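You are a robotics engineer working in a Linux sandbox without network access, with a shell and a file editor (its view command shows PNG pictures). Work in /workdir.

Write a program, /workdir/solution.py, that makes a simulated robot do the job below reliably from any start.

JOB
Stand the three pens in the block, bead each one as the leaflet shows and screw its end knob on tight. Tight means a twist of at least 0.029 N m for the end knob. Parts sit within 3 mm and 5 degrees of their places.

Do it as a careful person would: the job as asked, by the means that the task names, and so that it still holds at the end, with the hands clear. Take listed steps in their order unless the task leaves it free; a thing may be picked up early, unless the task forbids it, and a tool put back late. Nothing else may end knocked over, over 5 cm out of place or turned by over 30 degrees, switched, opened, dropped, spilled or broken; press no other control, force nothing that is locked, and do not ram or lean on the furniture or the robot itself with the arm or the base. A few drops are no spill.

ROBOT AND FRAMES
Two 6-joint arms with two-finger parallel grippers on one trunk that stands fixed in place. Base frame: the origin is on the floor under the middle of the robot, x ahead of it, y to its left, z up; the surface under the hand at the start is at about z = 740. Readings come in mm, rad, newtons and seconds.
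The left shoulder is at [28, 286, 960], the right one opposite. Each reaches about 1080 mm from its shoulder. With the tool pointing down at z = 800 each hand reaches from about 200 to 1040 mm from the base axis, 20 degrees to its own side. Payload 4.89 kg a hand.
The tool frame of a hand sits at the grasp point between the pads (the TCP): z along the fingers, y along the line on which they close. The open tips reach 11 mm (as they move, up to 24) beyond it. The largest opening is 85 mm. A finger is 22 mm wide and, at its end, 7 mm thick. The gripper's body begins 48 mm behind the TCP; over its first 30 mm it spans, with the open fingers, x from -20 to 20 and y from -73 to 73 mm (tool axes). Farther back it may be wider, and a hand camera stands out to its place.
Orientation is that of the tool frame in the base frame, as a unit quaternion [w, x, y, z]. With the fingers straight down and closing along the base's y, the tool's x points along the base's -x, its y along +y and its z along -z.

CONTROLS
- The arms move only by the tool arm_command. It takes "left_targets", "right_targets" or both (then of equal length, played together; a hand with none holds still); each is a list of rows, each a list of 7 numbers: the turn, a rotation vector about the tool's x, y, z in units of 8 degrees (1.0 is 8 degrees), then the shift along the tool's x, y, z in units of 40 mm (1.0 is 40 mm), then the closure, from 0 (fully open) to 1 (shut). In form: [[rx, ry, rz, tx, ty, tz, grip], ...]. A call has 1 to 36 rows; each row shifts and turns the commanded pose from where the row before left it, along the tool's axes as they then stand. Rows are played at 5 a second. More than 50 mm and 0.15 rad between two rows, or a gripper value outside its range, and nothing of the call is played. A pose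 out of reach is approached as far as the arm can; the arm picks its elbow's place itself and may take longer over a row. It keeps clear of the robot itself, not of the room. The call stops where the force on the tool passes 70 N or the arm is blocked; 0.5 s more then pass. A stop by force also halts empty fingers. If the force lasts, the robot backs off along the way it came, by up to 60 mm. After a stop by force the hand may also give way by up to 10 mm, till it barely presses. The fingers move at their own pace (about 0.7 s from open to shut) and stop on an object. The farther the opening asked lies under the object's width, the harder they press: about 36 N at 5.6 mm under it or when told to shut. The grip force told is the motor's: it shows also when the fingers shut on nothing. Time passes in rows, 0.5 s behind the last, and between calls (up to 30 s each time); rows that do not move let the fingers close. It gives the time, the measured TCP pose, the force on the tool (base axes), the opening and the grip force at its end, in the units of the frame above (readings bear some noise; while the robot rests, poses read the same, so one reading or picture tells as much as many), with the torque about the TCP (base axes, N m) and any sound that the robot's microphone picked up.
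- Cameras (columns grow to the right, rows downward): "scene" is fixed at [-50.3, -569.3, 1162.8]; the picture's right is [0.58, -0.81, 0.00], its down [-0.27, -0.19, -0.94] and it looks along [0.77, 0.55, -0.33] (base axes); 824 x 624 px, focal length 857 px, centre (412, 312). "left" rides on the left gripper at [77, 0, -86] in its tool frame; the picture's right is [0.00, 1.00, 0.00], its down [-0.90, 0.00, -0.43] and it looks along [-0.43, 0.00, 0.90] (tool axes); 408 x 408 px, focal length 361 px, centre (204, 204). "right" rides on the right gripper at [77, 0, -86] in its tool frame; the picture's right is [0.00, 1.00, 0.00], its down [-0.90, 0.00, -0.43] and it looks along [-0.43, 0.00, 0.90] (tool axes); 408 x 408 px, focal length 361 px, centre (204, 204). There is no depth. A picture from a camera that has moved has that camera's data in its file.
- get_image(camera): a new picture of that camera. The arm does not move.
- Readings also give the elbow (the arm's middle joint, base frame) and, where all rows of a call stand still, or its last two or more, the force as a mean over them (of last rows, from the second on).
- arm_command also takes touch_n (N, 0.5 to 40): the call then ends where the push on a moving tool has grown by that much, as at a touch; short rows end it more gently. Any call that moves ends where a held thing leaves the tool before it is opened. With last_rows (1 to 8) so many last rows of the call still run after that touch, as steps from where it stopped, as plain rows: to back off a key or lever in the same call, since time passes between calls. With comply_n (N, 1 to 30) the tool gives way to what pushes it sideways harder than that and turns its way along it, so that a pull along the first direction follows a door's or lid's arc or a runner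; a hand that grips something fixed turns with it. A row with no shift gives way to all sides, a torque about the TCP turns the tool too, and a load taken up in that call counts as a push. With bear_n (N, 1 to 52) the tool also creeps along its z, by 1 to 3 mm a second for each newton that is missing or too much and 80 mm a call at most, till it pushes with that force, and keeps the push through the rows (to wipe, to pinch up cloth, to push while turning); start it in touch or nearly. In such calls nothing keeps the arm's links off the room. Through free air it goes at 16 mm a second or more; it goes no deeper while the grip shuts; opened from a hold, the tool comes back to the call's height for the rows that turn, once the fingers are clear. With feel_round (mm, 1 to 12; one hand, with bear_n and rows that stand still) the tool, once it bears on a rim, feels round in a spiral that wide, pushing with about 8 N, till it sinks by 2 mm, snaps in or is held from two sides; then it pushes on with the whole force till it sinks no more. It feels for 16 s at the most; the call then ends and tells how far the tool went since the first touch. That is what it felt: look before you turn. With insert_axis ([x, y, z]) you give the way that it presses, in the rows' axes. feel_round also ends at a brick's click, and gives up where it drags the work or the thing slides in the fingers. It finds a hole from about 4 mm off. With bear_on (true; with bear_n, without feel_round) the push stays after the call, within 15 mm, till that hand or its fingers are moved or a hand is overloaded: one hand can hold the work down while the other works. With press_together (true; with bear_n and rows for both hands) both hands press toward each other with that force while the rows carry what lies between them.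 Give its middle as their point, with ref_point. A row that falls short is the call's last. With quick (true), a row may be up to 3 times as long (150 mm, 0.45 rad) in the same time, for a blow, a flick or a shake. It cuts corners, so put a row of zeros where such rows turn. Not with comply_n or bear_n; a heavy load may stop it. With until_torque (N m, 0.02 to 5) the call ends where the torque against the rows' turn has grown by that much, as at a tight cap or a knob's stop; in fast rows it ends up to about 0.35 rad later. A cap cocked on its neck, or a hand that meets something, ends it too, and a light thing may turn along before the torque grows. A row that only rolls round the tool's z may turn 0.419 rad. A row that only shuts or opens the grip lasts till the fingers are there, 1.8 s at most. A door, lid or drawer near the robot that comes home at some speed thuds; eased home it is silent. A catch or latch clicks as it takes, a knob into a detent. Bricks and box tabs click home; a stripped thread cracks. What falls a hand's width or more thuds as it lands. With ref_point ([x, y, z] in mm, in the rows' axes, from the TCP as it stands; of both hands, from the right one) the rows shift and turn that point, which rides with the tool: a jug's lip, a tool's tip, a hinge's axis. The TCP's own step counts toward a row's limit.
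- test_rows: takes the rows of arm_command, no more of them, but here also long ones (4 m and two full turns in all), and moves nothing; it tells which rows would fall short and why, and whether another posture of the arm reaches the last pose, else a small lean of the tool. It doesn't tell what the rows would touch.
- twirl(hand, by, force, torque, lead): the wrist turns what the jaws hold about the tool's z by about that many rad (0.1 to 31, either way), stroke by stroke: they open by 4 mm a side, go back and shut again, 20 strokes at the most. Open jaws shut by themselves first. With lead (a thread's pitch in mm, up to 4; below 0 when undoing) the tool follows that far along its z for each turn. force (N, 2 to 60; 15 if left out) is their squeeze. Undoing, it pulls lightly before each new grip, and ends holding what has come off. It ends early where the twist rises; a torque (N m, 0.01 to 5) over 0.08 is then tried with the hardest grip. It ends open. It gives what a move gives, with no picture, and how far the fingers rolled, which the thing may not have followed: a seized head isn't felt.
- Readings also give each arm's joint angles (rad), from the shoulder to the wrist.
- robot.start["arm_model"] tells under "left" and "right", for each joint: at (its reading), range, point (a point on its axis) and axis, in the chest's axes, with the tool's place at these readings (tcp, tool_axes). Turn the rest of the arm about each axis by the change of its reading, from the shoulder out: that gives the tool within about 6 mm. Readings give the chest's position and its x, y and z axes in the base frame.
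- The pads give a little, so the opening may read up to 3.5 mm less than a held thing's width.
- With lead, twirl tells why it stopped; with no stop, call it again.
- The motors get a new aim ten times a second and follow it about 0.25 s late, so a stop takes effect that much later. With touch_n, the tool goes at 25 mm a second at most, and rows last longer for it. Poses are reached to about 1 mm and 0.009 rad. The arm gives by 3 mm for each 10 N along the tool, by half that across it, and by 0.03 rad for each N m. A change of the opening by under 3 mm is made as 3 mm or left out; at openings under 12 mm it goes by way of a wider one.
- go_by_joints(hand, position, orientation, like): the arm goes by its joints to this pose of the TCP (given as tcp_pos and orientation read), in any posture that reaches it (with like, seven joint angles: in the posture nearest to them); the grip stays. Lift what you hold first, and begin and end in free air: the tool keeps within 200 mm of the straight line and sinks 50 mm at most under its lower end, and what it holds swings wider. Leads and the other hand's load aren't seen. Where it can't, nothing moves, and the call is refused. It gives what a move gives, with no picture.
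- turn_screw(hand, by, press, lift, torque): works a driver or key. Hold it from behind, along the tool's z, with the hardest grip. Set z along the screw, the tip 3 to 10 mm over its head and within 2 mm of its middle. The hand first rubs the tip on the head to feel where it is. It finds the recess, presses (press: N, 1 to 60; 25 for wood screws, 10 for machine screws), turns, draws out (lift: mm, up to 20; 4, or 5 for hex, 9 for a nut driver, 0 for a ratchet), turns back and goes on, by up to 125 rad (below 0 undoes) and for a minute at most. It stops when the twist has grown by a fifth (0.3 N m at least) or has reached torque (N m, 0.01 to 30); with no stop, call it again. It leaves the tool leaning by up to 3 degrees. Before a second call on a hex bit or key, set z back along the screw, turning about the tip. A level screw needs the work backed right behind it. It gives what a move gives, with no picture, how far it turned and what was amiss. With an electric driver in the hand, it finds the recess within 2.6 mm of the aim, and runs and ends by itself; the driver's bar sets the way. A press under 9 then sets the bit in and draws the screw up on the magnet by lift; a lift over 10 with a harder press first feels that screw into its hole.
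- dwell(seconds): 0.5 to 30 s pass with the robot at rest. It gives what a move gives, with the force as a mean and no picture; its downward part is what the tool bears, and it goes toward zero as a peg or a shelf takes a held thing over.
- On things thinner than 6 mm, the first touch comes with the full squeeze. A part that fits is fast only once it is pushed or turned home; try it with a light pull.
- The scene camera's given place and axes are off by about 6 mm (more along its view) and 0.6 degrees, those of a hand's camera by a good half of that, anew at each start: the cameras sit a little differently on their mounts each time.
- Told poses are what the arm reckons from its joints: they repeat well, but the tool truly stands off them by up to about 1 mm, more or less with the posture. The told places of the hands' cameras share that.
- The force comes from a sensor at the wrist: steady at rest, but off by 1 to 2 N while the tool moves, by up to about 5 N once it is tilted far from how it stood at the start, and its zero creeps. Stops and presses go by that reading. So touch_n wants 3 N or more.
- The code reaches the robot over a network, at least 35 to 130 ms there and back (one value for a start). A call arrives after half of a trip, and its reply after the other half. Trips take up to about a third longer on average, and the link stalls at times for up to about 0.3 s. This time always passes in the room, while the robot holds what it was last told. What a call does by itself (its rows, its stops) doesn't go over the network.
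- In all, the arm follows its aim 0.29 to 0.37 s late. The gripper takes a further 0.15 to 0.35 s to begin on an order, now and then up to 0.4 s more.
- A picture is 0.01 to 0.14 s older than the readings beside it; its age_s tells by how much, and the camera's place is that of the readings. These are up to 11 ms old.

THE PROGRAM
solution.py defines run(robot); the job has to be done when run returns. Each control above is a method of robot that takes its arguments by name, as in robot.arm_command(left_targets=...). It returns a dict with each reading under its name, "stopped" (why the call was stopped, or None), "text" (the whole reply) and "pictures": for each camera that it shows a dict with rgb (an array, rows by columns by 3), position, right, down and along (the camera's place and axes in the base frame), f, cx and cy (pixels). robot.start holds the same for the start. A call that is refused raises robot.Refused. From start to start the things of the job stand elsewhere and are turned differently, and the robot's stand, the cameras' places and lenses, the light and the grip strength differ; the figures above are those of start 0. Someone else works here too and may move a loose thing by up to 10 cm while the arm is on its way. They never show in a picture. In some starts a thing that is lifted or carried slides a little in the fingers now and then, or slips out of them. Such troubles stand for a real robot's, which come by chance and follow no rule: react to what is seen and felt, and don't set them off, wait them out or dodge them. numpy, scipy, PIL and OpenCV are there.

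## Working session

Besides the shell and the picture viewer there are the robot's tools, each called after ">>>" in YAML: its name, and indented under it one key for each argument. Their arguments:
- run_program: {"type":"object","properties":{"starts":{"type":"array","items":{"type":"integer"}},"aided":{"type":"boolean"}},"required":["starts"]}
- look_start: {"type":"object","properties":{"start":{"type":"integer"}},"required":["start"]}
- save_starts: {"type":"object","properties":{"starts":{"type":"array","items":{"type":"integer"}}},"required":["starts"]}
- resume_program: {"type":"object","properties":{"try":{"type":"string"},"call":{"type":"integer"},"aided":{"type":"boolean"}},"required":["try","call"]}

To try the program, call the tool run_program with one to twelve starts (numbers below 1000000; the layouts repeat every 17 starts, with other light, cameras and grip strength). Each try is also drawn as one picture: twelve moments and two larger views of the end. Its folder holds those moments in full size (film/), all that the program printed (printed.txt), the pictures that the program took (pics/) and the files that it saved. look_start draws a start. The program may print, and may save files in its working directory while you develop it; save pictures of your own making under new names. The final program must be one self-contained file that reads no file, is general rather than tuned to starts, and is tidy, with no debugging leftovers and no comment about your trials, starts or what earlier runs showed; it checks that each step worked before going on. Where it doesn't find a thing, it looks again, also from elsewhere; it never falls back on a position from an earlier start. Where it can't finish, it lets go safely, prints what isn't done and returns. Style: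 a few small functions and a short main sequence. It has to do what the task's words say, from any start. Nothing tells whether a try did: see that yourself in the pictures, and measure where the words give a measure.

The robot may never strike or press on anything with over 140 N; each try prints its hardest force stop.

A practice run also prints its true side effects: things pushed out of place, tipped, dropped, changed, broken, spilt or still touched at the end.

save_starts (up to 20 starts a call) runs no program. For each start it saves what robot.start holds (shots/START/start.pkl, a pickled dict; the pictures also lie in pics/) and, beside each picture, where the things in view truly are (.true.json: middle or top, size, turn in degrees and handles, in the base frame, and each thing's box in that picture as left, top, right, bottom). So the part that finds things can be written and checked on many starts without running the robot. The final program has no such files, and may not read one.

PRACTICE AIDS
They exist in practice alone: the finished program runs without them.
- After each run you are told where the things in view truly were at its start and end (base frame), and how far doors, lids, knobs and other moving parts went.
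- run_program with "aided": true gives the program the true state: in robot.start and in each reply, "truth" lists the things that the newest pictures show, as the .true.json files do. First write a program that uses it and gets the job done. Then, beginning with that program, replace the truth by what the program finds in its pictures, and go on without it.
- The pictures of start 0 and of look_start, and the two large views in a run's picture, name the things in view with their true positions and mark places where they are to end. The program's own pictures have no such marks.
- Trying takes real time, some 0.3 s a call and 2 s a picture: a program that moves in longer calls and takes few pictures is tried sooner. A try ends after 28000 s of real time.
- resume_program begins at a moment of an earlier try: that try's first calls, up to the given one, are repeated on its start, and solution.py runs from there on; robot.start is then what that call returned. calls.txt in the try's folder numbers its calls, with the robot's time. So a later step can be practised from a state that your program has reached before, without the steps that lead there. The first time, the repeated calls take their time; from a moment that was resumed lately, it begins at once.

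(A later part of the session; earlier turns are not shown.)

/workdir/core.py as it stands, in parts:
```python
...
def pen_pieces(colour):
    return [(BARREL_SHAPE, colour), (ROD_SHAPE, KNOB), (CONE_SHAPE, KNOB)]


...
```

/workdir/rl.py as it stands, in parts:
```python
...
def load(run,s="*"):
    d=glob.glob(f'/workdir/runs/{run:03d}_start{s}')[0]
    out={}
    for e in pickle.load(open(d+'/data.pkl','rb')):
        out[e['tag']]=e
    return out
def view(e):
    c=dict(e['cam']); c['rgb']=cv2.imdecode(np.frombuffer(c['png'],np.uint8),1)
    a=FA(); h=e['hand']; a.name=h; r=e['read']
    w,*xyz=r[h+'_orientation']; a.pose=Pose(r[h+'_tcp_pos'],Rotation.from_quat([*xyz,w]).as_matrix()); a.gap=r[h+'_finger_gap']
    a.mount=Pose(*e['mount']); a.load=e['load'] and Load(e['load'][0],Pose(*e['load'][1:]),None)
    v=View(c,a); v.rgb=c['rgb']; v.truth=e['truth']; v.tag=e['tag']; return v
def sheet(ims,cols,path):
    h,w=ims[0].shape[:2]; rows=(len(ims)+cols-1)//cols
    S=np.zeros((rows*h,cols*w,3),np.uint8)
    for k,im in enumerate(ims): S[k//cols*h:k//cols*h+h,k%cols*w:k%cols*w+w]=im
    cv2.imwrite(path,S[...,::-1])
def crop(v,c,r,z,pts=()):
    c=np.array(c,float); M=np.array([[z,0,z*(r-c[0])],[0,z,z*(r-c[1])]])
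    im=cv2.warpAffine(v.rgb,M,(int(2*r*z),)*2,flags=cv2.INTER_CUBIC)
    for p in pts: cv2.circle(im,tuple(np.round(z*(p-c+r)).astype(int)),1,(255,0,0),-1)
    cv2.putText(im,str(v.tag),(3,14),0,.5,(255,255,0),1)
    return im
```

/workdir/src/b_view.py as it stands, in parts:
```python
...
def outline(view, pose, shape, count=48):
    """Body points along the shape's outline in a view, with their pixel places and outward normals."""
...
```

>>> run_program:
  starts: [1,2,3,4,5,7]
  aided: true

```text
start 1: the program ran to its end; ended at 923 s after 493 calls; force stops 0; side effects: pen pink is still touched; picture: runs/018_start1/film.png
truly, at the start (base frame, mm): pen block middle [786.0, 7.0, 763.0], turned 8.0 degrees; beadable pen middle [748.0, 221.0, 761.0], turned -99.0 degrees; small bead middle [553.0, -325.0, 748.0], turned -89.0 degrees; large bead middle [778.0, -150.0, 757.0], turned -141.0 degrees; hexagon bead middle [755.0, -324.0, 755.0], turned 95.0 degrees; beadable pen middle [740.0, 168.0, 761.0], turned -99.0 degrees; hexagon bead middle [653.0, -181.0, 755.0], turned -22.0 degrees; large bead middle [750.0, -264.0, 757.0], turned 95.0 degrees; small bead middle [690.0, -270.0, 755.0], turned 95.0 degrees; beadable pen middle [757.0, 272.0, 761.0], turned -99.0 degrees; large bead middle [695.0, -329.0, 757.0], turned 95.0 degrees; small bead middle [586.0, -168.0, 755.0], turned -32.0 degrees; hexagon bead middle [738.0, -164.0, 755.0], turned -2.0 degrees; end knob middle [625.0, -215.0, 755.0], turned 95.0 degrees; end knob middle [630.0, -275.0, 755.0], turned 95.0 degrees; end knob middle [635.0, -335.0, 755.0], turned 95.0 degrees
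truly, at the end (base frame, mm): pen block middle [786.0, 7.0, 763.0], turned 8.0 degrees; beadable pen middle [724.0, -1.0, 870.0], turned -112.0 degrees; small bead middle [553.0, -325.0, 748.0], turned -89.0 degrees; large bead middle [778.0, -150.0, 757.0], turned -141.0 degrees; hexagon bead middle [755.0, -324.0, 755.0], turned 95.0 degrees; beadable pen middle [740.0, 170.0, 761.0], turned -99.0 degrees; hexagon bead middle [653.0, -181.0, 755.0], turned -22.0 degrees; large bead middle [750.0, -264.0, 757.0], turned 95.0 degrees; small bead middle [690.0, -270.0, 755.0], turned 95.0 degrees; beadable pen middle [756.0, 273.0, 761.0], turned -99.0 degrees; large bead middle [695.0, -329.0, 757.0], turned 95.0 degrees; small bead middle [586.0, -168.0, 755.0], turned -32.0 degrees; hexagon bead middle [738.0, -164.0, 755.0], turned -2.0 degrees; end knob middle [625.0, -215.0, 755.0], turned 95.0 degrees; end knob middle [630.0, -275.0, 755.0], turned 95.0 degrees; end knob middle [635.0, -335.0, 755.0], turned 95.0 degrees
[77] Mishap: the pink pen does not go into its hole
[159] Mishap: the pink pen does not go into its hole
[241] Mishap: the pink pen does not go into its hole
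[324] Mishap: the pink pen does not go into its hole
[408] Mishap: the pink pen does not go into its hole
[493] Mishap: the pink pen does not go into its hole
[493] end: clock 922.7 calls 493 pics 176 cpu 34 tight 0

start 2: the program ran to its end; ended at 961 s after 481 calls; force stops 0; side effects: pen pink is still touched; picture: runs/018_start2/film.png
truly, at the start (base frame, mm): pen block middle [553.0, 67.0, 763.0], turned 40.0 degrees; beadable pen middle [548.0, 295.0, 761.0], turned -62.0 degrees; small bead middle [618.0, -279.0, 755.0], turned 86.0 degrees; large bead middle [512.0, -119.0, 757.0], turned 164.0 degrees; hexagon bead middle [558.0, -275.0, 755.0], turned 86.0 degrees; beadable pen middle [573.0, 248.0, 761.0], turned -62.0 degrees; hexagon bead middle [590.0, -173.0, 755.0], turned 130.0 degrees; large bead middle [561.0, -215.0, 757.0], turned 86.0 degrees; small bead middle [502.0, -212.0, 755.0], turned 86.0 degrees; beadable pen middle [523.0, 341.0, 761.0], turned -62.0 degrees; large bead middle [522.0, -279.0, 757.0], turned -30.0 degrees; small bead middle [396.0, -98.0, 747.0], turned -73.0 degrees; hexagon bead middle [476.0, -264.0, 755.0], turned 40.0 degrees; end knob middle [445.0, -148.0, 755.0], turned 86.0 degrees; end knob middle [442.0, -208.0, 755.0], turned 86.0 degrees; end knob middle [438.0, -268.0, 755.0], turned 86.0 degrees
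truly, at the end (base frame, mm): pen block middle [553.0, 67.0, 763.0], turned 40.0 degrees; beadable pen middle [504.0, 28.0, 875.0], turned -130.0 degrees; small bead middle [618.0, -279.0, 755.0], turned 86.0 degrees; large bead middle [512.0, -119.0, 757.0], turned 164.0 degrees; hexagon bead middle [558.0, -275.0, 755.0], turned 86.0 degrees; beadable pen middle [573.0, 247.0, 761.0], turned -62.0 degrees; hexagon bead middle [590.0, -173.0, 755.0], turned 130.0 degrees; large bead middle [561.0, -215.0, 757.0], turned 86.0 degrees; small bead middle [502.0, -212.0, 755.0], turned 86.0 degrees; beadable pen middle [524.0, 339.0, 761.0], turned -62.0 degrees; large bead middle [522.0, -279.0, 757.0], turned -30.0 degrees; small bead middle [396.0, -98.0, 747.0], turned -73.0 degrees; hexagon bead middle [476.0, -264.0, 755.0], turned 40.0 degrees; end knob middle [445.0, -148.0, 755.0], turned 86.0 degrees; end knob middle [442.0, -208.0, 755.0], turned 86.0 degrees; end knob middle [438.0, -268.0, 755.0], turned 86.0 degrees
[70] Mishap: the pink pen does not go into its hole
[153] Mishap: the pink pen does not go into its hole
[235] Mishap: the pink pen does not go into its hole
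[316] Mishap: the pink pen does not go into its hole
[398] Mishap: the pink pen does not go into its hole
[481] Mishap: the pink pen does not go into its hole
[481] end: clock 961.4 calls 481 pics 174 cpu 32 tight 0

start 3: the program ran to its end; ended at 929 s after 469 calls; force stops 0; side effects: none; picture: runs/018_start3/film.png
truly, at the start (base frame, mm): pen block middle [833.0, 110.0, 763.0], turned 96.0 degrees; beadable pen middle [769.0, 314.0, 761.0], turned -110.0 degrees; small bead middle [761.0, -233.0, 755.0], turned 174.0 degrees; large bead middle [578.0, -65.0, 757.0], turned -22.0 degrees; hexagon bead middle [726.0, -227.0, 755.0], turned 89.0 degrees; beadable pen middle [751.0, 265.0, 761.0], turned -110.0 degrees; hexagon bead middle [726.0, -37.0, 749.0], turned 173.0 degrees; large bead middle [726.0, -152.0, 757.0], turned 29.0 degrees; small bead middle [667.0, -166.0, 755.0], turned 89.0 degrees; beadable pen middle [787.0, 363.0, 761.0], turned -110.0 degrees; large bead middle [646.0, -220.0, 757.0], turned 168.0 degrees; small bead middle [647.0, -105.0, 755.0], turned -47.0 degrees; hexagon bead middle [680.0, -55.0, 755.0], turned -91.0 degrees; end knob middle [613.0, -76.0, 755.0], turned -32.0 degrees; end knob middle [607.0, -165.0, 755.0], turned 89.0 degrees; end knob middle [606.0, -225.0, 755.0], turned 89.0 degrees
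truly, at the end (base frame, mm): pen block middle [833.0, 110.0, 763.0], turned 96.0 degrees; beadable pen middle [776.0, 312.0, 761.0], turned -111.0 degrees; small bead middle [761.0, -233.0, 755.0], turned 174.0 degrees; large bead middle [578.0, -65.0, 757.0], turned -22.0 degrees; hexagon bead middle [726.0, -227.0, 755.0], turned 89.0 degrees; beadable pen middle [751.0, 265.0, 761.0], turned -111.0 degrees; hexagon bead middle [726.0, -37.0, 749.0], turned 173.0 degrees; large bead middle [726.0, -152.0, 757.0], turned 29.0 degrees; small bead middle [667.0, -166.0, 755.0], turned 89.0 degrees; beadable pen middle [787.0, 362.0, 761.0], turned -111.0 degrees; large bead middle [646.0, -220.0, 757.0], turned 168.0 degrees; small bead middle [647.0, -105.0, 755.0], turned -47.0 degrees; hexagon bead middle [680.0, -55.0, 755.0], turned -91.0 degrees; end knob middle [613.0, -76.0, 755.0], turned -32.0 degrees; end knob middle [607.0, -165.0, 755.0], turned 89.0 degrees; end knob middle [606.0, -225.0, 755.0], turned 89.0 degrees
[70] Mishap: the pink pen does not go into its hole
[151] Mishap: the pink pen does not go into its hole
[231] Mishap: the pink pen does not go into its hole
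[312] Mishap: the pink pen does not go into its hole
[394] Mishap: the pink pen does not go into its hole
[469] Mishap: neither hand can take the pink pen
[469] end: clock 928.6 calls 469 pics 166 cpu 34 tight 0

start 4: the program ran to its end; ended at 760 s after 384 calls; force stops 0; side effects: pen teal is still touched; picture: runs/018_start4/film.png
truly, at the start (base frame, mm): pen block middle [669.0, 79.0, 763.0], turned -82.0 degrees; beadable pen middle [699.0, 290.0, 761.0], turned -92.0 degrees; small bead middle [524.0, -189.0, 755.0], turned -166.0 degrees; large bead middle [589.0, 3.0, 750.0], turned 42.0 degrees; hexagon bead middle [679.0, -228.0, 755.0], turned 90.0 degrees; beadable pen middle [697.0, 237.0, 761.0], turned -92.0 degrees; hexagon bead middle [718.0, -38.0, 749.0], turned -177.0 degrees; large bead middle [679.0, -168.0, 757.0], turned 90.0 degrees; small bead middle [619.0, -169.0, 755.0], turned 90.0 degrees; beadable pen middle [701.0, 342.0, 761.0], turned -92.0 degrees; large bead middle [619.0, -229.0, 757.0], turned 90.0 degrees; small bead middle [707.0, -92.0, 755.0], turned -176.0 degrees; hexagon bead middle [658.0, -134.0, 755.0], turned 7.0 degrees; end knob middle [559.0, -109.0, 755.0], turned 90.0 degrees; end knob middle [559.0, -169.0, 755.0], turned 90.0 degrees; end knob middle [559.0, -229.0, 755.0], turned 90.0 degrees
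truly, at the end (base frame, mm): pen block middle [674.0, 79.0, 763.0], turned -83.0 degrees; beadable pen middle [667.0, 141.0, 814.0], turned -109.0 degrees; small bead middle [524.0, -189.0, 755.0], turned -166.0 degrees; large bead middle [589.0, 3.0, 750.0], turned 42.0 degrees; hexagon bead middle [679.0, -228.0, 755.0], turned 90.0 degrees; beadable pen middle [666.0, 78.0, 875.0], turned -81.0 degrees; hexagon bead middle [718.0, -38.0, 749.0], turned -177.0 degrees; large bead middle [679.0, -168.0, 757.0], turned 90.0 degrees; small bead middle [619.0, -169.0, 755.0], turned 90.0 degrees; beadable pen middle [701.0, 338.0, 761.0], turned -92.0 degrees; large bead middle [619.0, -229.0, 757.0], turned 90.0 degrees; small bead middle [707.0, -92.0, 755.0], turned -176.0 degrees; hexagon bead middle [658.0, -134.0, 755.0], turned 7.0 degrees; end knob middle [559.0, -109.0, 755.0], turned 90.0 degrees; end knob middle [559.0, -169.0, 755.0], turned 90.0 degrees; end knob middle [559.0, -229.0, 755.0], turned 90.0 degrees
[103] Mishap: the teal pen does not go into its hole
[159] Mishap: the teal pen does not go into its hole
[214] Mishap: the teal pen does not go into its hole
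[270] Mishap: the teal pen does not go into its hole
[328] Mishap: the teal pen does not go into its hole
[384] Mishap: the teal pen does not go into its hole
[384] end: clock 759.9 calls 384 pics 118 cpu 27 tight 0

start 5: the program ran to its end; ended at 922 s after 484 calls; force stops 0; side effects: pen pink is still touched; picture: runs/018_start5/film.png
truly, at the start (base frame, mm): pen block middle [760.0, 93.0, 763.0], turned -128.0 degrees; beadable pen middle [739.0, 296.0, 761.0], turned -80.0 degrees; small bead middle [734.0, -190.0, 755.0], turned -145.0 degrees; large bead middle [639.0, -51.0, 757.0], turned -88.0 degrees; hexagon bead middle [682.0, -224.0, 755.0], turned 88.0 degrees; beadable pen middle [749.0, 243.0, 761.0], turned -80.0 degrees; hexagon bead middle [674.0, -84.0, 755.0], turned -170.0 degrees; large bead middle [685.0, -164.0, 757.0], turned 88.0 degrees; small bead middle [653.0, -166.0, 755.0], turned -171.0 degrees; beadable pen middle [730.0, 347.0, 761.0], turned -80.0 degrees; large bead middle [609.0, -215.0, 757.0], turned -67.0 degrees; small bead middle [700.0, -23.0, 747.0], turned 177.0 degrees; hexagon bead middle [757.0, -22.0, 747.0], turned 173.0 degrees; end knob middle [567.0, -99.0, 755.0], turned 88.0 degrees; end knob middle [565.0, -159.0, 755.0], turned 88.0 degrees; end knob middle [562.0, -219.0, 755.0], turned 88.0 degrees
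truly, at the end (base frame, mm): pen block middle [760.0, 93.0, 763.0], turned -128.0 degrees; beadable pen middle [797.0, 141.0, 870.0], turned -114.0 degrees; small bead middle [734.0, -190.0, 755.0], turned -145.0 degrees; large bead middle [639.0, -51.0, 757.0], turned -88.0 degrees; hexagon bead middle [682.0, -224.0, 755.0], turned 88.0 degrees; beadable pen middle [749.0, 243.0, 761.0], turned -80.0 degrees; hexagon bead middle [674.0, -84.0, 755.0], turned -170.0 degrees; beadable pen middle [730.0, 347.0, 761.0], turned -80.0 degrees; small bead middle [700.0, -23.0, 747.0], turned 177.0 degrees; end knob middle [567.0, -99.0, 755.0], turned 88.0 degrees; end knob middle [565.0, -159.0, 755.0], turned 88.0 degrees; end knob middle [562.0, -219.0, 755.0], turned 88.0 degrees; pen rest middle [724.0, 292.0, 751.0], turned -80.0 degrees; pen leaflet middle [1081.0, -18.0, 873.0], turned -104.0 degrees; bead board middle [660.0, -163.0, 744.0], turned -92.0 degrees
[72] Mishap: the pink pen does not go into its hole
[154] Mishap: the pink pen does not go into its hole
[236] Mishap: the pink pen does not go into its hole
[317] Mishap: the pink pen does not go into its hole
[400] Mishap: the pink pen does not go into its hole
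[484] Mishap: the pink pen does not go into its hole
[484] end: clock 922.2 calls 484 pics 168 cpu 33 tight 0

start 7: the program ran to its end; ended at 929 s after 509 calls; force stops 0; side effects: pen pink is still touched; picture: runs/018_start7/film.png
truly, at the start (base frame, mm): pen block middle [758.0, 63.0, 763.0], turned 150.0 degrees; beadable pen middle [716.0, 270.0, 761.0], turned -91.0 degrees; small bead middle [766.0, -237.0, 755.0], turned -148.0 degrees; large bead middle [656.0, -71.0, 749.0], turned -96.0 degrees; hexagon bead middle [700.0, -273.0, 755.0], turned 95.0 degrees; beadable pen middle [715.0, 217.0, 761.0], turned -91.0 degrees; hexagon bead middle [749.0, -119.0, 755.0], turned 109.0 degrees; large bead middle [695.0, -213.0, 757.0], turned 95.0 degrees; small bead middle [606.0, -187.0, 755.0], turned 167.0 degrees; beadable pen middle [718.0, 322.0, 761.0], turned -91.0 degrees; large bead middle [640.0, -278.0, 757.0], turned 95.0 degrees; small bead middle [598.0, -119.0, 755.0], turned 179.0 degrees; hexagon bead middle [646.0, -153.0, 755.0], turned -18.0 degrees; end knob middle [517.0, -81.0, 746.0], turned -123.0 degrees; end knob middle [576.0, -223.0, 755.0], turned 95.0 degrees; end knob middle [581.0, -283.0, 755.0], turned 95.0 degrees
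truly, at the end (base frame, mm): pen block middle [758.0, 63.0, 763.0], turned 150.0 degrees; beadable pen middle [810.0, 31.0, 869.0], turned -80.0 degrees; small bead middle [766.0, -237.0, 755.0], turned -148.0 degrees; large bead middle [656.0, -71.0, 749.0], turned -96.0 degrees; hexagon bead middle [700.0, -273.0, 755.0], turned 95.0 degrees; beadable pen middle [715.0, 217.0, 761.0], turned -92.0 degrees; hexagon bead middle [749.0, -119.0, 755.0], turned 109.0 degrees; large bead middle [695.0, -213.0, 757.0], turned 95.0 degrees; small bead middle [606.0, -187.0, 755.0], turned 167.0 degrees; large bead middle [640.0, -278.0, 757.0], turned 95.0 degrees; small bead middle [598.0, -119.0, 755.0], turned 179.0 degrees; hexagon bead middle [646.0, -153.0, 755.0], turned -18.0 degrees; end knob middle [517.0, -81.0, 746.0], turned -123.0 degrees; end knob middle [576.0, -223.0, 755.0], turned 95.0 degrees; end knob middle [581.0, -283.0, 755.0], turned 95.0 degrees; pen rest middle [700.0, 270.0, 751.0], turned -92.0 degrees
[76] Mishap: the pink pen does not go into its hole
[163] Mishap: the pink pen does not go into its hole
[249] Mishap: the pink pen does not go into its hole
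[336] Mishap: the pink pen does not go into its hole
[423] Mishap: the pink pen does not go into its hole
[509] Mishap: the pink pen does not go into its hole
[509] end: clock 929.1 calls 509 pics 180 cpu 34 tight 0
```

```bash
cd /workdir; sed -n '/stand_pen/,/withdraw/p' runs/018_start1/log.txt | head -16 | cut -c1-170; echo; sed -n '/stand_pen/,/withdraw/p' runs/018_start4/log.txt | head -26 | cut -c1-170; cat > a.py <<'EOF'
from rl import *
ims=[]
for s in (1,4):
    D=load(18,s); L=[t for t in D if D[t]['load']][:4]
    for t in L:
        v=view(D[t]); p=v.tool@v.arm.load.pose
        ims.append(crop(v,(204,244),164,320/328,np.vstack([outline(v,p,q,24)[1] for q,_ in pen_pieces('x')])))
sheet(ims,4,'v/a.png')
EOF
python a.py
```

```text
[50 t88 pic22] stand_pen  pink
  [pic25] measure_pen P([681.9, 232.6, 761.3] sl90.1 b-9) q0.70 true beadable pen d[0.5, 0.8, 0.1] T90
[57 t108 pic25] take  L pink pen P([681.9, 232.6, 761.3] sl90.1 b-9) P([743.6, 222.6, 775.9] sl149.9 b171)
  [pic27] check_grip None q0.33 P([50.4, 0.8, 37.2] sl113.0 b-180)
  [pic28] HELD beadable pen off[0.7, -1.3, -1.3] T7 exp0 gap10.5
  [pic28] check_grip None q0.36 P([51.2, 0.5, 35.6] sl111.3 b-180)
    <68> l [711.7, 6.5, 847.4] F[1.7, -2.8, -1.3] Tz0.15 g10.5 j-0.077 stopped in row 9 (left hand): the force on the tool changed by as much as was asked; the commanded 
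  [pic29] HELD beadable pen off[0.2, -0.6, -1.1] T8 exp0 gap10.5
  [pic29] check_grip None q0.36 P([51.0, 0.7, 35.5] sl111.2 b-180)
    <72> l [712.8, 7.5, 846.8] F[2.0, -2.4, -1.8] Tz0.08 g10.5 j-0.066 stopped in row 9 (left hand): the force on the tool changed by as much as was asked; the commanded 
  [pic30] HELD beadable pen off[0.6, -0.7, -1.2] T8 exp0 gap10.5
  [pic30] check_grip None q0.35 P([50.9, 0.9, 35.5] sl111.4 b-180)
    <76> l [711.9, 6.5, 846.9] F[1.8, -2.8, -1.3] Tz0.13 g10.5 j-0.07 stopped in row 9 (left hand): the force on the tool changed by as much as was asked; the commanded p
Mishap: the pink pen does not go into its hole
[77 t143 pic30] withdraw 
[134 t245 pic51] stand_pen  pink

[45 t81 pic20] stand_pen  pink
  [pic23] measure_pen P([630.1, 291.7, 761.4] sl90.2 b-2) q0.69 true beadable pen d[-1.4, -0.8, 0.2] T90
[52 t103 pic23] take  L pink pen P([630.1, 291.7, 761.4] sl90.2 b-2) P([692.6, 289.3, 775.9] sl149.8 b178)
  [pic25] check_grip None q0.39 P([49.2, -0.6, 39.3] sl111.5 b180)
  [pic26] HELD beadable pen off[1.8, 1.1, -4.2] T9 exp0 gap10.4
  [pic26] check_grip None q0.38 P([49.3, -0.6, 37.9] sl113.6 b180)
    <63> l [642.4, 144.7, 826.9] F[3.9, 1.0, 0.8] Tz-0.16 g10.4 j-0.023 stopped in row 15 (left hand): the force on the tool changed by as much as was asked; the commande
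  [pic27] HELD beadable pen off[1.0, 1.3, -1.1] T6 exp0 gap10.4
  [pic27] check_grip None q0.41 P([49.6, -0.3, 37.1] sl112.9 b180)
    <67> l [645.9, 143.6, 825.1] F[3.3, 1.1, 0.0] Tz-0.09 g10.4 j-0.017 stopped in row 16 (left hand): the force on the tool changed by as much as was asked; the commande
  [pic30] measure_rod P([660.4, 139.2, 745.3] sl1.8 b-5) q0.61 top [664.7, 138.8, 880.3] true beadable pen d[-2.4, -1.0, -1.2] T0
[76 t155 pic30] stand_pen  teal
  [pic33] measure_pen P([627.7, 238.9, 761.3] sl90.2 b-2) q0.65 true beadable pen d[-1.8, -0.7, 0.1] T90
[83 t174 pic33] take  L teal pen P([627.7, 238.9, 761.3] sl90.2 b-2) P([690.2, 236.5, 775.9] sl149.8 b178)
  [pic35] check_grip None q0.37 P([48.6, -0.1, 37.0] sl113.7 b180)
  [pic36] HELD beadable pen off[-0.1, 0.4, -0.7] T6 exp0 gap10.4
  [pic36] check_grip None q0.37 P([49.0, -0.5, 35.9] sl112.4 b180)
    <94> l [654.6, 77.8, 825.1] F[3.1, 0.1, 1.0] Tz-0.05 g10.4 j0.208 stopped in row 18 (left hand): the force on the tool changed by as much as was asked; the commanded 
  [pic37] HELD beadable pen off[0.5, 0.6, -0.9] T8 exp0 gap10.4
  [pic37] check_grip None q0.38 P([48.7, -0.4, 35.7] sl112.2 b180)
    <98> l [653.6, 78.2, 825.8] F[3.3, 0.3, 1.0] Tz0.0 g10.4 j0.195 stopped in row 18 (left hand): the force on the tool changed by as much as was asked; the commanded po
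  [pic38] HELD beadable pen off[0.3, 0.3, -0.9] T7 exp0 gap10.4
  [pic38] check_grip None q0.38 P([49.0, -0.5, 35.6] sl112.1 b180)
    <102> l [653.8, 78.5, 825.9] F[3.6, 0.7, 0.6] Tz-0.05 g10.4 j0.197 stopped in row 18 (left hand): the force on the tool changed by as much as was asked; the commanded
Mishap: the teal pen does not go into its hole
[103 t215 pic38] withdraw 
```

View /workdir/v/a.png

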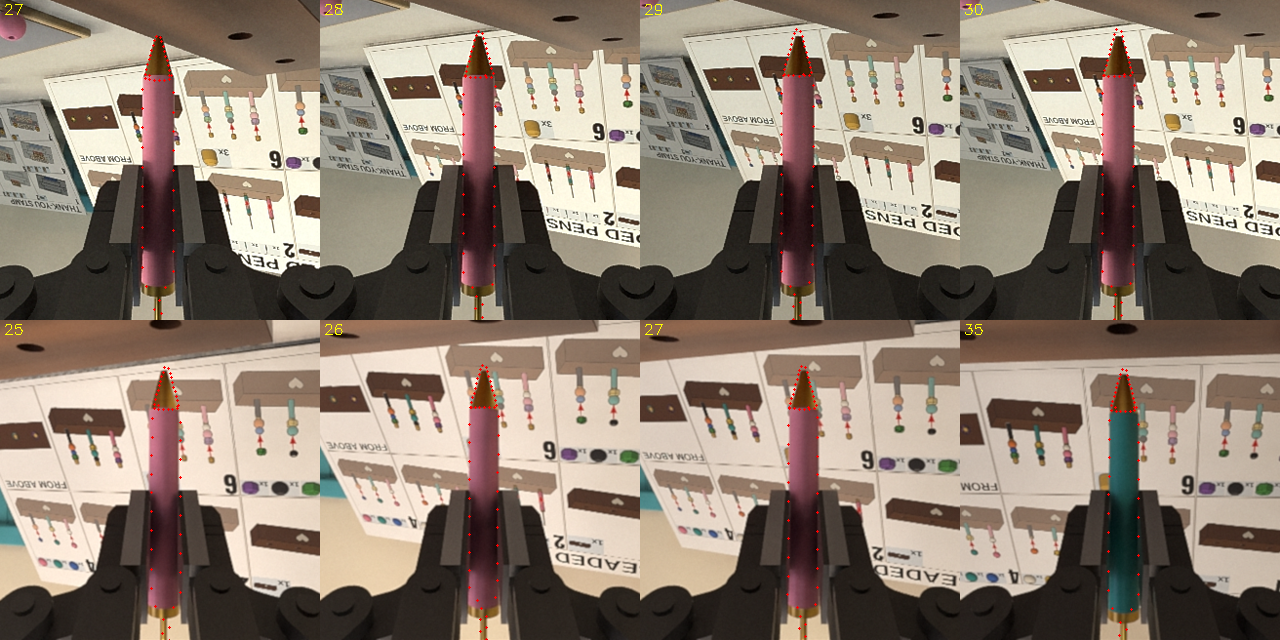

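```bash
cd /workdir && ls && wc -l src/*.py && cat src/a_base.py src/b_view.py
```

```text
a.py
b.py
c.py
cal.pkl
cal.py
core.py
data.py
dev.py
e.py
g.py
kin.py
lib0.py
m.py
mk.py
mont.py
mounts.pkl
mv.py
off.py
p.py
pics
rl.py
runs
shots
solution.py
src
start0
tr.py
v
  117 src/a_base.py
  130 src/b_view.py
  287 src/c_find.py
  276 src/d_arm.py
  439 src/e_job.py
 1249 total
"""Stand three beadable pens in their block, bead them as the leaflet shows, screw the end knobs tight.

Lengths are in mm and angles in degrees, in the base frame unless said otherwise.
"""
from collections import namedtuple
from contextlib import suppress
from itertools import combinations, product

import cv2
import numpy as np
from scipy.optimize import least_squares
from scipy.spatial.transform import Rotation

# The leaflet: the pens from left to right as seen from the heart, their beads from the bottom up.
LEAFLET = {"pink": ("white", "pink", "purple"),
           "teal": ("yellow", "teal", "black"),
           "black": ("orange", "blue", "green")}
KNOB = "brass"
TIGHT = .029                                     # N m

# Colours as log ratios to a grey ground: lightness, red over green, yellow over blue.
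COLOURS = {"white": (.15, 0, .02), "black": (-1., 0, -.03), "blue": (-.35, -.37, -.66),
           "pink": (-.05, .43, .03), "teal": (-.35, -.76, -.39), "orange": (-.3, .48, .77),
           "yellow": (-.1, .115, .85), "green": (-.35, -.5, .26), "purple": (-.25, .26, -.36),
           "brass": (-.35, .18, .7), "walnut": (-.83, .22, .24)}

X, Y, UP = np.eye(3)
TABLE, MAT_TOP, BLOCK_TOP = 740., 748., 787.
BLOCK_SIZE, MAT_SIZE = np.array([190., 71., 47.]), np.array([270., 230., 9.5])
HOLES = np.outer([-1, 0, 1], 62 * X)
DEPTH = 40.
SEAT = BLOCK_TOP - DEPTH
BARREL, COLLAR, PEN_LENGTH = (14., 80.), 82., 135.    # from the pen's tip


class Trouble(Exception):
    """A step did not come out as it should."""


# ---------------------------------------------------------------- geometry

def unit(v):
    return v / np.maximum(np.linalg.norm(v, axis=-1, keepdims=True), 1e-9)


def turn(degrees):
    """The rotation matrix of a rotation vector."""
    return cv2.Rodrigues(np.radians(np.asarray(degrees, float)))[0]


def rotation_vector(axes):
    return Rotation.from_matrix(axes).as_rotvec(degrees=True)


def level(heading):
    """Level unit vectors with these headings."""
    a = np.radians(heading)
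    return np.stack([np.cos(a), np.sin(a), 0 * a], -1)


def bearing(v):
    return np.degrees(np.arctan2(v[1], v[0]))


def slant(v):
    """The angle between a unit vector and the vertical."""
    return np.degrees(np.arccos(np.clip(v[2], -1, 1)))


def leaning(heading, tilt):
    """The rotation that leans the vertical by tilt toward heading."""
    return turn(tilt * level(heading + 90.))


class Pose:
    def __init__(self, p, axes=np.eye(3)):
        self.p, self.axes = np.array(p, float), axes
        self.x, self.y, self.z = axes.T

    def __call__(self, points):
        return self.p + points @ self.axes.T

    def local(self, points):
        return (points - self.p) @ self.axes

    def moved(self, shift, rotation=(0, 0, 0)):
        return Pose(self.p + shift, turn(rotation) @ self.axes)

    def __matmul__(self, other):
        return Pose(self(other.p), self.axes @ other.axes)

    def inverse(self):
        return Pose(self.local(np.zeros(3)), self.axes.T)


class Shape:
    """A convex body from (height, radius) pairs about its z. It is narrowest along its y."""

    def __init__(self, profile, sides=24):
        ring = level(np.arange(sides) * 360 / sides)
        self.points = np.vstack([z * UP + r * ring for z, r in profile])
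        _, self.width, self.height = np.ptp(self.points, axis=0)


def ball(radius, height):
    top = np.arcsin(height / 2 / radius)
    return Shape([(radius * np.sin(a), radius * np.cos(a)) for a in np.linspace(-top, top, 11)])


SMALL, LARGE = ball(7.9, 14), ball(9.9, 18)
HEXAGON = Shape([(-7, 7), (-4, 10), (4, 10), (7, 7)], 6)
SHAPES = {"white": SMALL, "black": SMALL, "blue": SMALL, "pink": LARGE, "teal": LARGE, "orange": LARGE,
          "yellow": HEXAGON, "green": HEXAGON, "purple": HEXAGON, KNOB: Shape([(-7, 5), (-3, 5.8), (3, 5.9), (6.2, 4.8), (7, 3.5)])}
BARREL_SHAPE = Shape([(BARREL[0], 5), (BARREL[1], 5)])
CONE_SHAPE = Shape([(0, .8), (BARREL[0], 4.6)])
ROD_RADIUS = 1.1
ROD_SHAPE = Shape([(COLLAR + 4, ROD_RADIUS), (PEN_LENGTH, ROD_RADIUS)])


# ---------------------------------------------------------------- pictures

def finger_points(opening):
    """Points on the outside of the finger at +y, in the tool frame."""
    inner = opening / 2
    drop = 57 - np.sqrt(57 ** 2 - (inner - 5) ** 2)
    depth, half_x, outer = np.array([(-48, 20, 55 - .6 * inner), (-22, 15, 31), (0, 11.5, 18),
                                     (17, 11, 14), (18, 11, 8), (24, 11, 7)]).T
    rim = np.array([(x, y) for x in np.linspace(-1, 1, 7) for y in np.linspace(0, 1, 4) if abs(x) == 1 or y in (0, 1)])
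    return np.vstack([np.c_[rim[:, 0] * np.interp(z, depth, half_x), inner + rim[:, 1] * np.interp(z, depth, outer),
                            np.full(len(rim), z - drop)] for z in (24, 21, 17, 12, 6, 0, -7, -14, -22, -30, -39, -48)])


def opponent(rgb):
    r, g, b = np.moveaxis(rgb, -1, 0)
    return np.stack([(r + g + b) / 3, r - g, (r + g) / 2 - b], -1)


class View:
    """A hand camera's picture in log colours. Its arm's mount is the camera's true pose in the told one."""

    def __init__(self, picture, arm):
        self.arm, self.tool = arm, arm.pose
        self.told = Pose(picture["position"], np.array([picture["right"], picture["down"], picture["along"]]).T)
        self.f, self.centre = picture["f"], np.array([picture["cx"], picture["cy"]]) - .5
        rgb = cv2.GaussianBlur(picture["rgb"].astype("f"), (0, 0), .6) + 12
        self.free = np.ones(rgb.shape[:2], "f")
        for side in (1, -1):
            finger = self.project(self.tool(finger_points(arm.gap) * [1, side, 1]))
            cv2.fillConvexPoly(self.free, cv2.convexHull(finger.astype("i")), 0)
        self.free = cv2.erode(self.free, np.ones((13, 13)))
        ground = rgb[self.free > 0][::7]
        light, a, b = opponent(np.log(ground)).T
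        grey = (np.hypot(a, b) < .4) & (light >= np.quantile(light, .9) - .7)
        rgb /= np.median(ground[grey] if grey.any() else ground, 0)
        self.image, self.linear = opponent(np.log(rgb)), opponent(rgb)

    @property
    def eye(self):
        return self.told(self.arm.mount.p)

    def project(self, points):
        q = self.arm.mount.local(self.told.local(points))
        return self.centre + self.f * q[..., :2] / np.maximum(q[..., 2:], 1)

    def read(self, pixels, image=None):
        """The image's values at these pixel places, zero outside it."""
        image = self.image if image is None else image
        count = pixels.size // 2
        table = np.zeros((count // 256 + 1, 256, 2), "f")
        table.reshape(-1, 2)[:count] = pixels.reshape(-1, 2)
        values = cv2.remap(image, table, None, cv2.INTER_LINEAR).reshape((-1,) + image.shape[2:])
        return values[:count].reshape(pixels.shape[:-1] + image.shape[2:])

    def colours(self, points):
        return self.read(self.project(points))

    def shows(self, points):
        return self.read(self.project(points), self.free) > .99


def likeness(values, colour):
    """How well these log colours agree with a named colour, from 0 to 1."""
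    light, *chroma = COLOURS[colour]
    strength = float(np.hypot(*chroma))
    u, v = np.float32(chroma) / strength
    dl, da, db = np.moveaxis(values - np.float32(COLOURS[colour]), -1, 0)
    if colour == "black":
        dl = np.maximum(dl, 0)
    return np.exp(-.5 * ((dl / (.3 if strength < .1 else .6)) ** 2 + ((da * u + db * v) / (.12 + .2 * strength)) ** 2
                         + ((db * u - da * v) / .1) ** 2))


def contrast(a, b):
    """The difference of two log colours; lightness counts for less, since shadows change it."""
    d = (a - b) ** 2
    return np.sqrt(.25 * d[..., 0] + d[..., 1] + d[..., 2])


def outline(view, pose, shape, count=48):
    """Body points along the shape's outline in a view, with their pixel places and outward normals."""
    pixels = view.project(pose(shape.points))
    order = cv2.convexHull(pixels.astype("f"), returnPoints=False)[:, 0]
    start, end = order, np.roll(order, -1)
    sides = pixels[end] - pixels[start]
    along = np.r_[0, np.cumsum(np.linalg.norm(sides, axis=1))]
    place = np.interp((np.arange(count) + .5) * along[-1] / count, along, np.arange(len(along)))
    k, share = place.astype(int), place[:, None] % 1
    points = (1 - share) * shape.points[start[k]] + share * shape.points[end[k]]
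    return points, view.project(pose(points)), unit(sides[k][:, ::-1] * [1, -1])


def edges(view, pixels, normals, colour, reach):
    """How far along each normal the colour ends, and a weight for each of these edges."""
    steps = np.arange(-reach - 2, reach + 2.01, .5)
    lines = pixels[:, None] + steps[:, None] * normals[:, None]
    like, values = likeness(view.read(lines), colour), view.read(lines, view.linear)
    gate = np.minimum(2 * like[:, :-8] + .02, 1) * np.minimum(1.7 - 1.5 * like[:, 8:], 1)
    strength = contrast(values[:, 5:-3], values[:, 3:-5]) * gate
    steps = steps[4:-4]
    best = (strength * np.exp(-.5 * (steps / reach) ** 2)).argmax(1)
    near = strength ** 3 * (abs(steps - steps[best, None]) < 1.1) + 1e-18
    peak = strength.max(1)
    weight = np.minimum(peak / max(np.median(peak), .01), 1)
    return near @ steps / near.sum(1), weight * (view.read(pixels, view.free) > .99)


def fit_outline(views, pose, pieces, slack, reaches=(7, 4, 3, 2, 2), axes=np.eye(3)):
    """Move a body of (shape, colour) pieces until their outlines lie on those colours' edges in all views.

    slack is how far it is expected to shift along and turn about each of the axes.
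    Returns the pose and the share of the outline that found an edge.
    """
    moves = np.kron(np.eye(2), axes.T) * np.array(slack)[:, None]
    for reach in reaches:
        rows, found = [], []
        for view, (shape, colour) in product(views, pieces):
            points, pixels, normals = outline(view, pose, shape)
            probes = [view.project(pose.moved(d[:3], d[3:])(points)) for d in moves / 20]
            rows.append(np.einsum("knd,nd->nk", probes - pixels, normals) * 20)
            found.append(edges(view, pixels, normals, colour, reach))
        slope, (offset, weight) = np.vstack(rows), np.hstack(found)
        step = np.zeros(6)
        for spread in (reach, reach / 2, .7, .5):
            w = weight / (1 + ((offset - slope @ step) / spread) ** 2)
            step = np.linalg.solve(slope.T * w @ slope + np.eye(6), slope.T * w @ offset)
        pose = pose.moved(*(step @ moves).reshape(2, 3))
    return pose, np.mean((weight > .15) * np.exp(-.5 * ((offset - slope @ step) / .6) ** 2))
```

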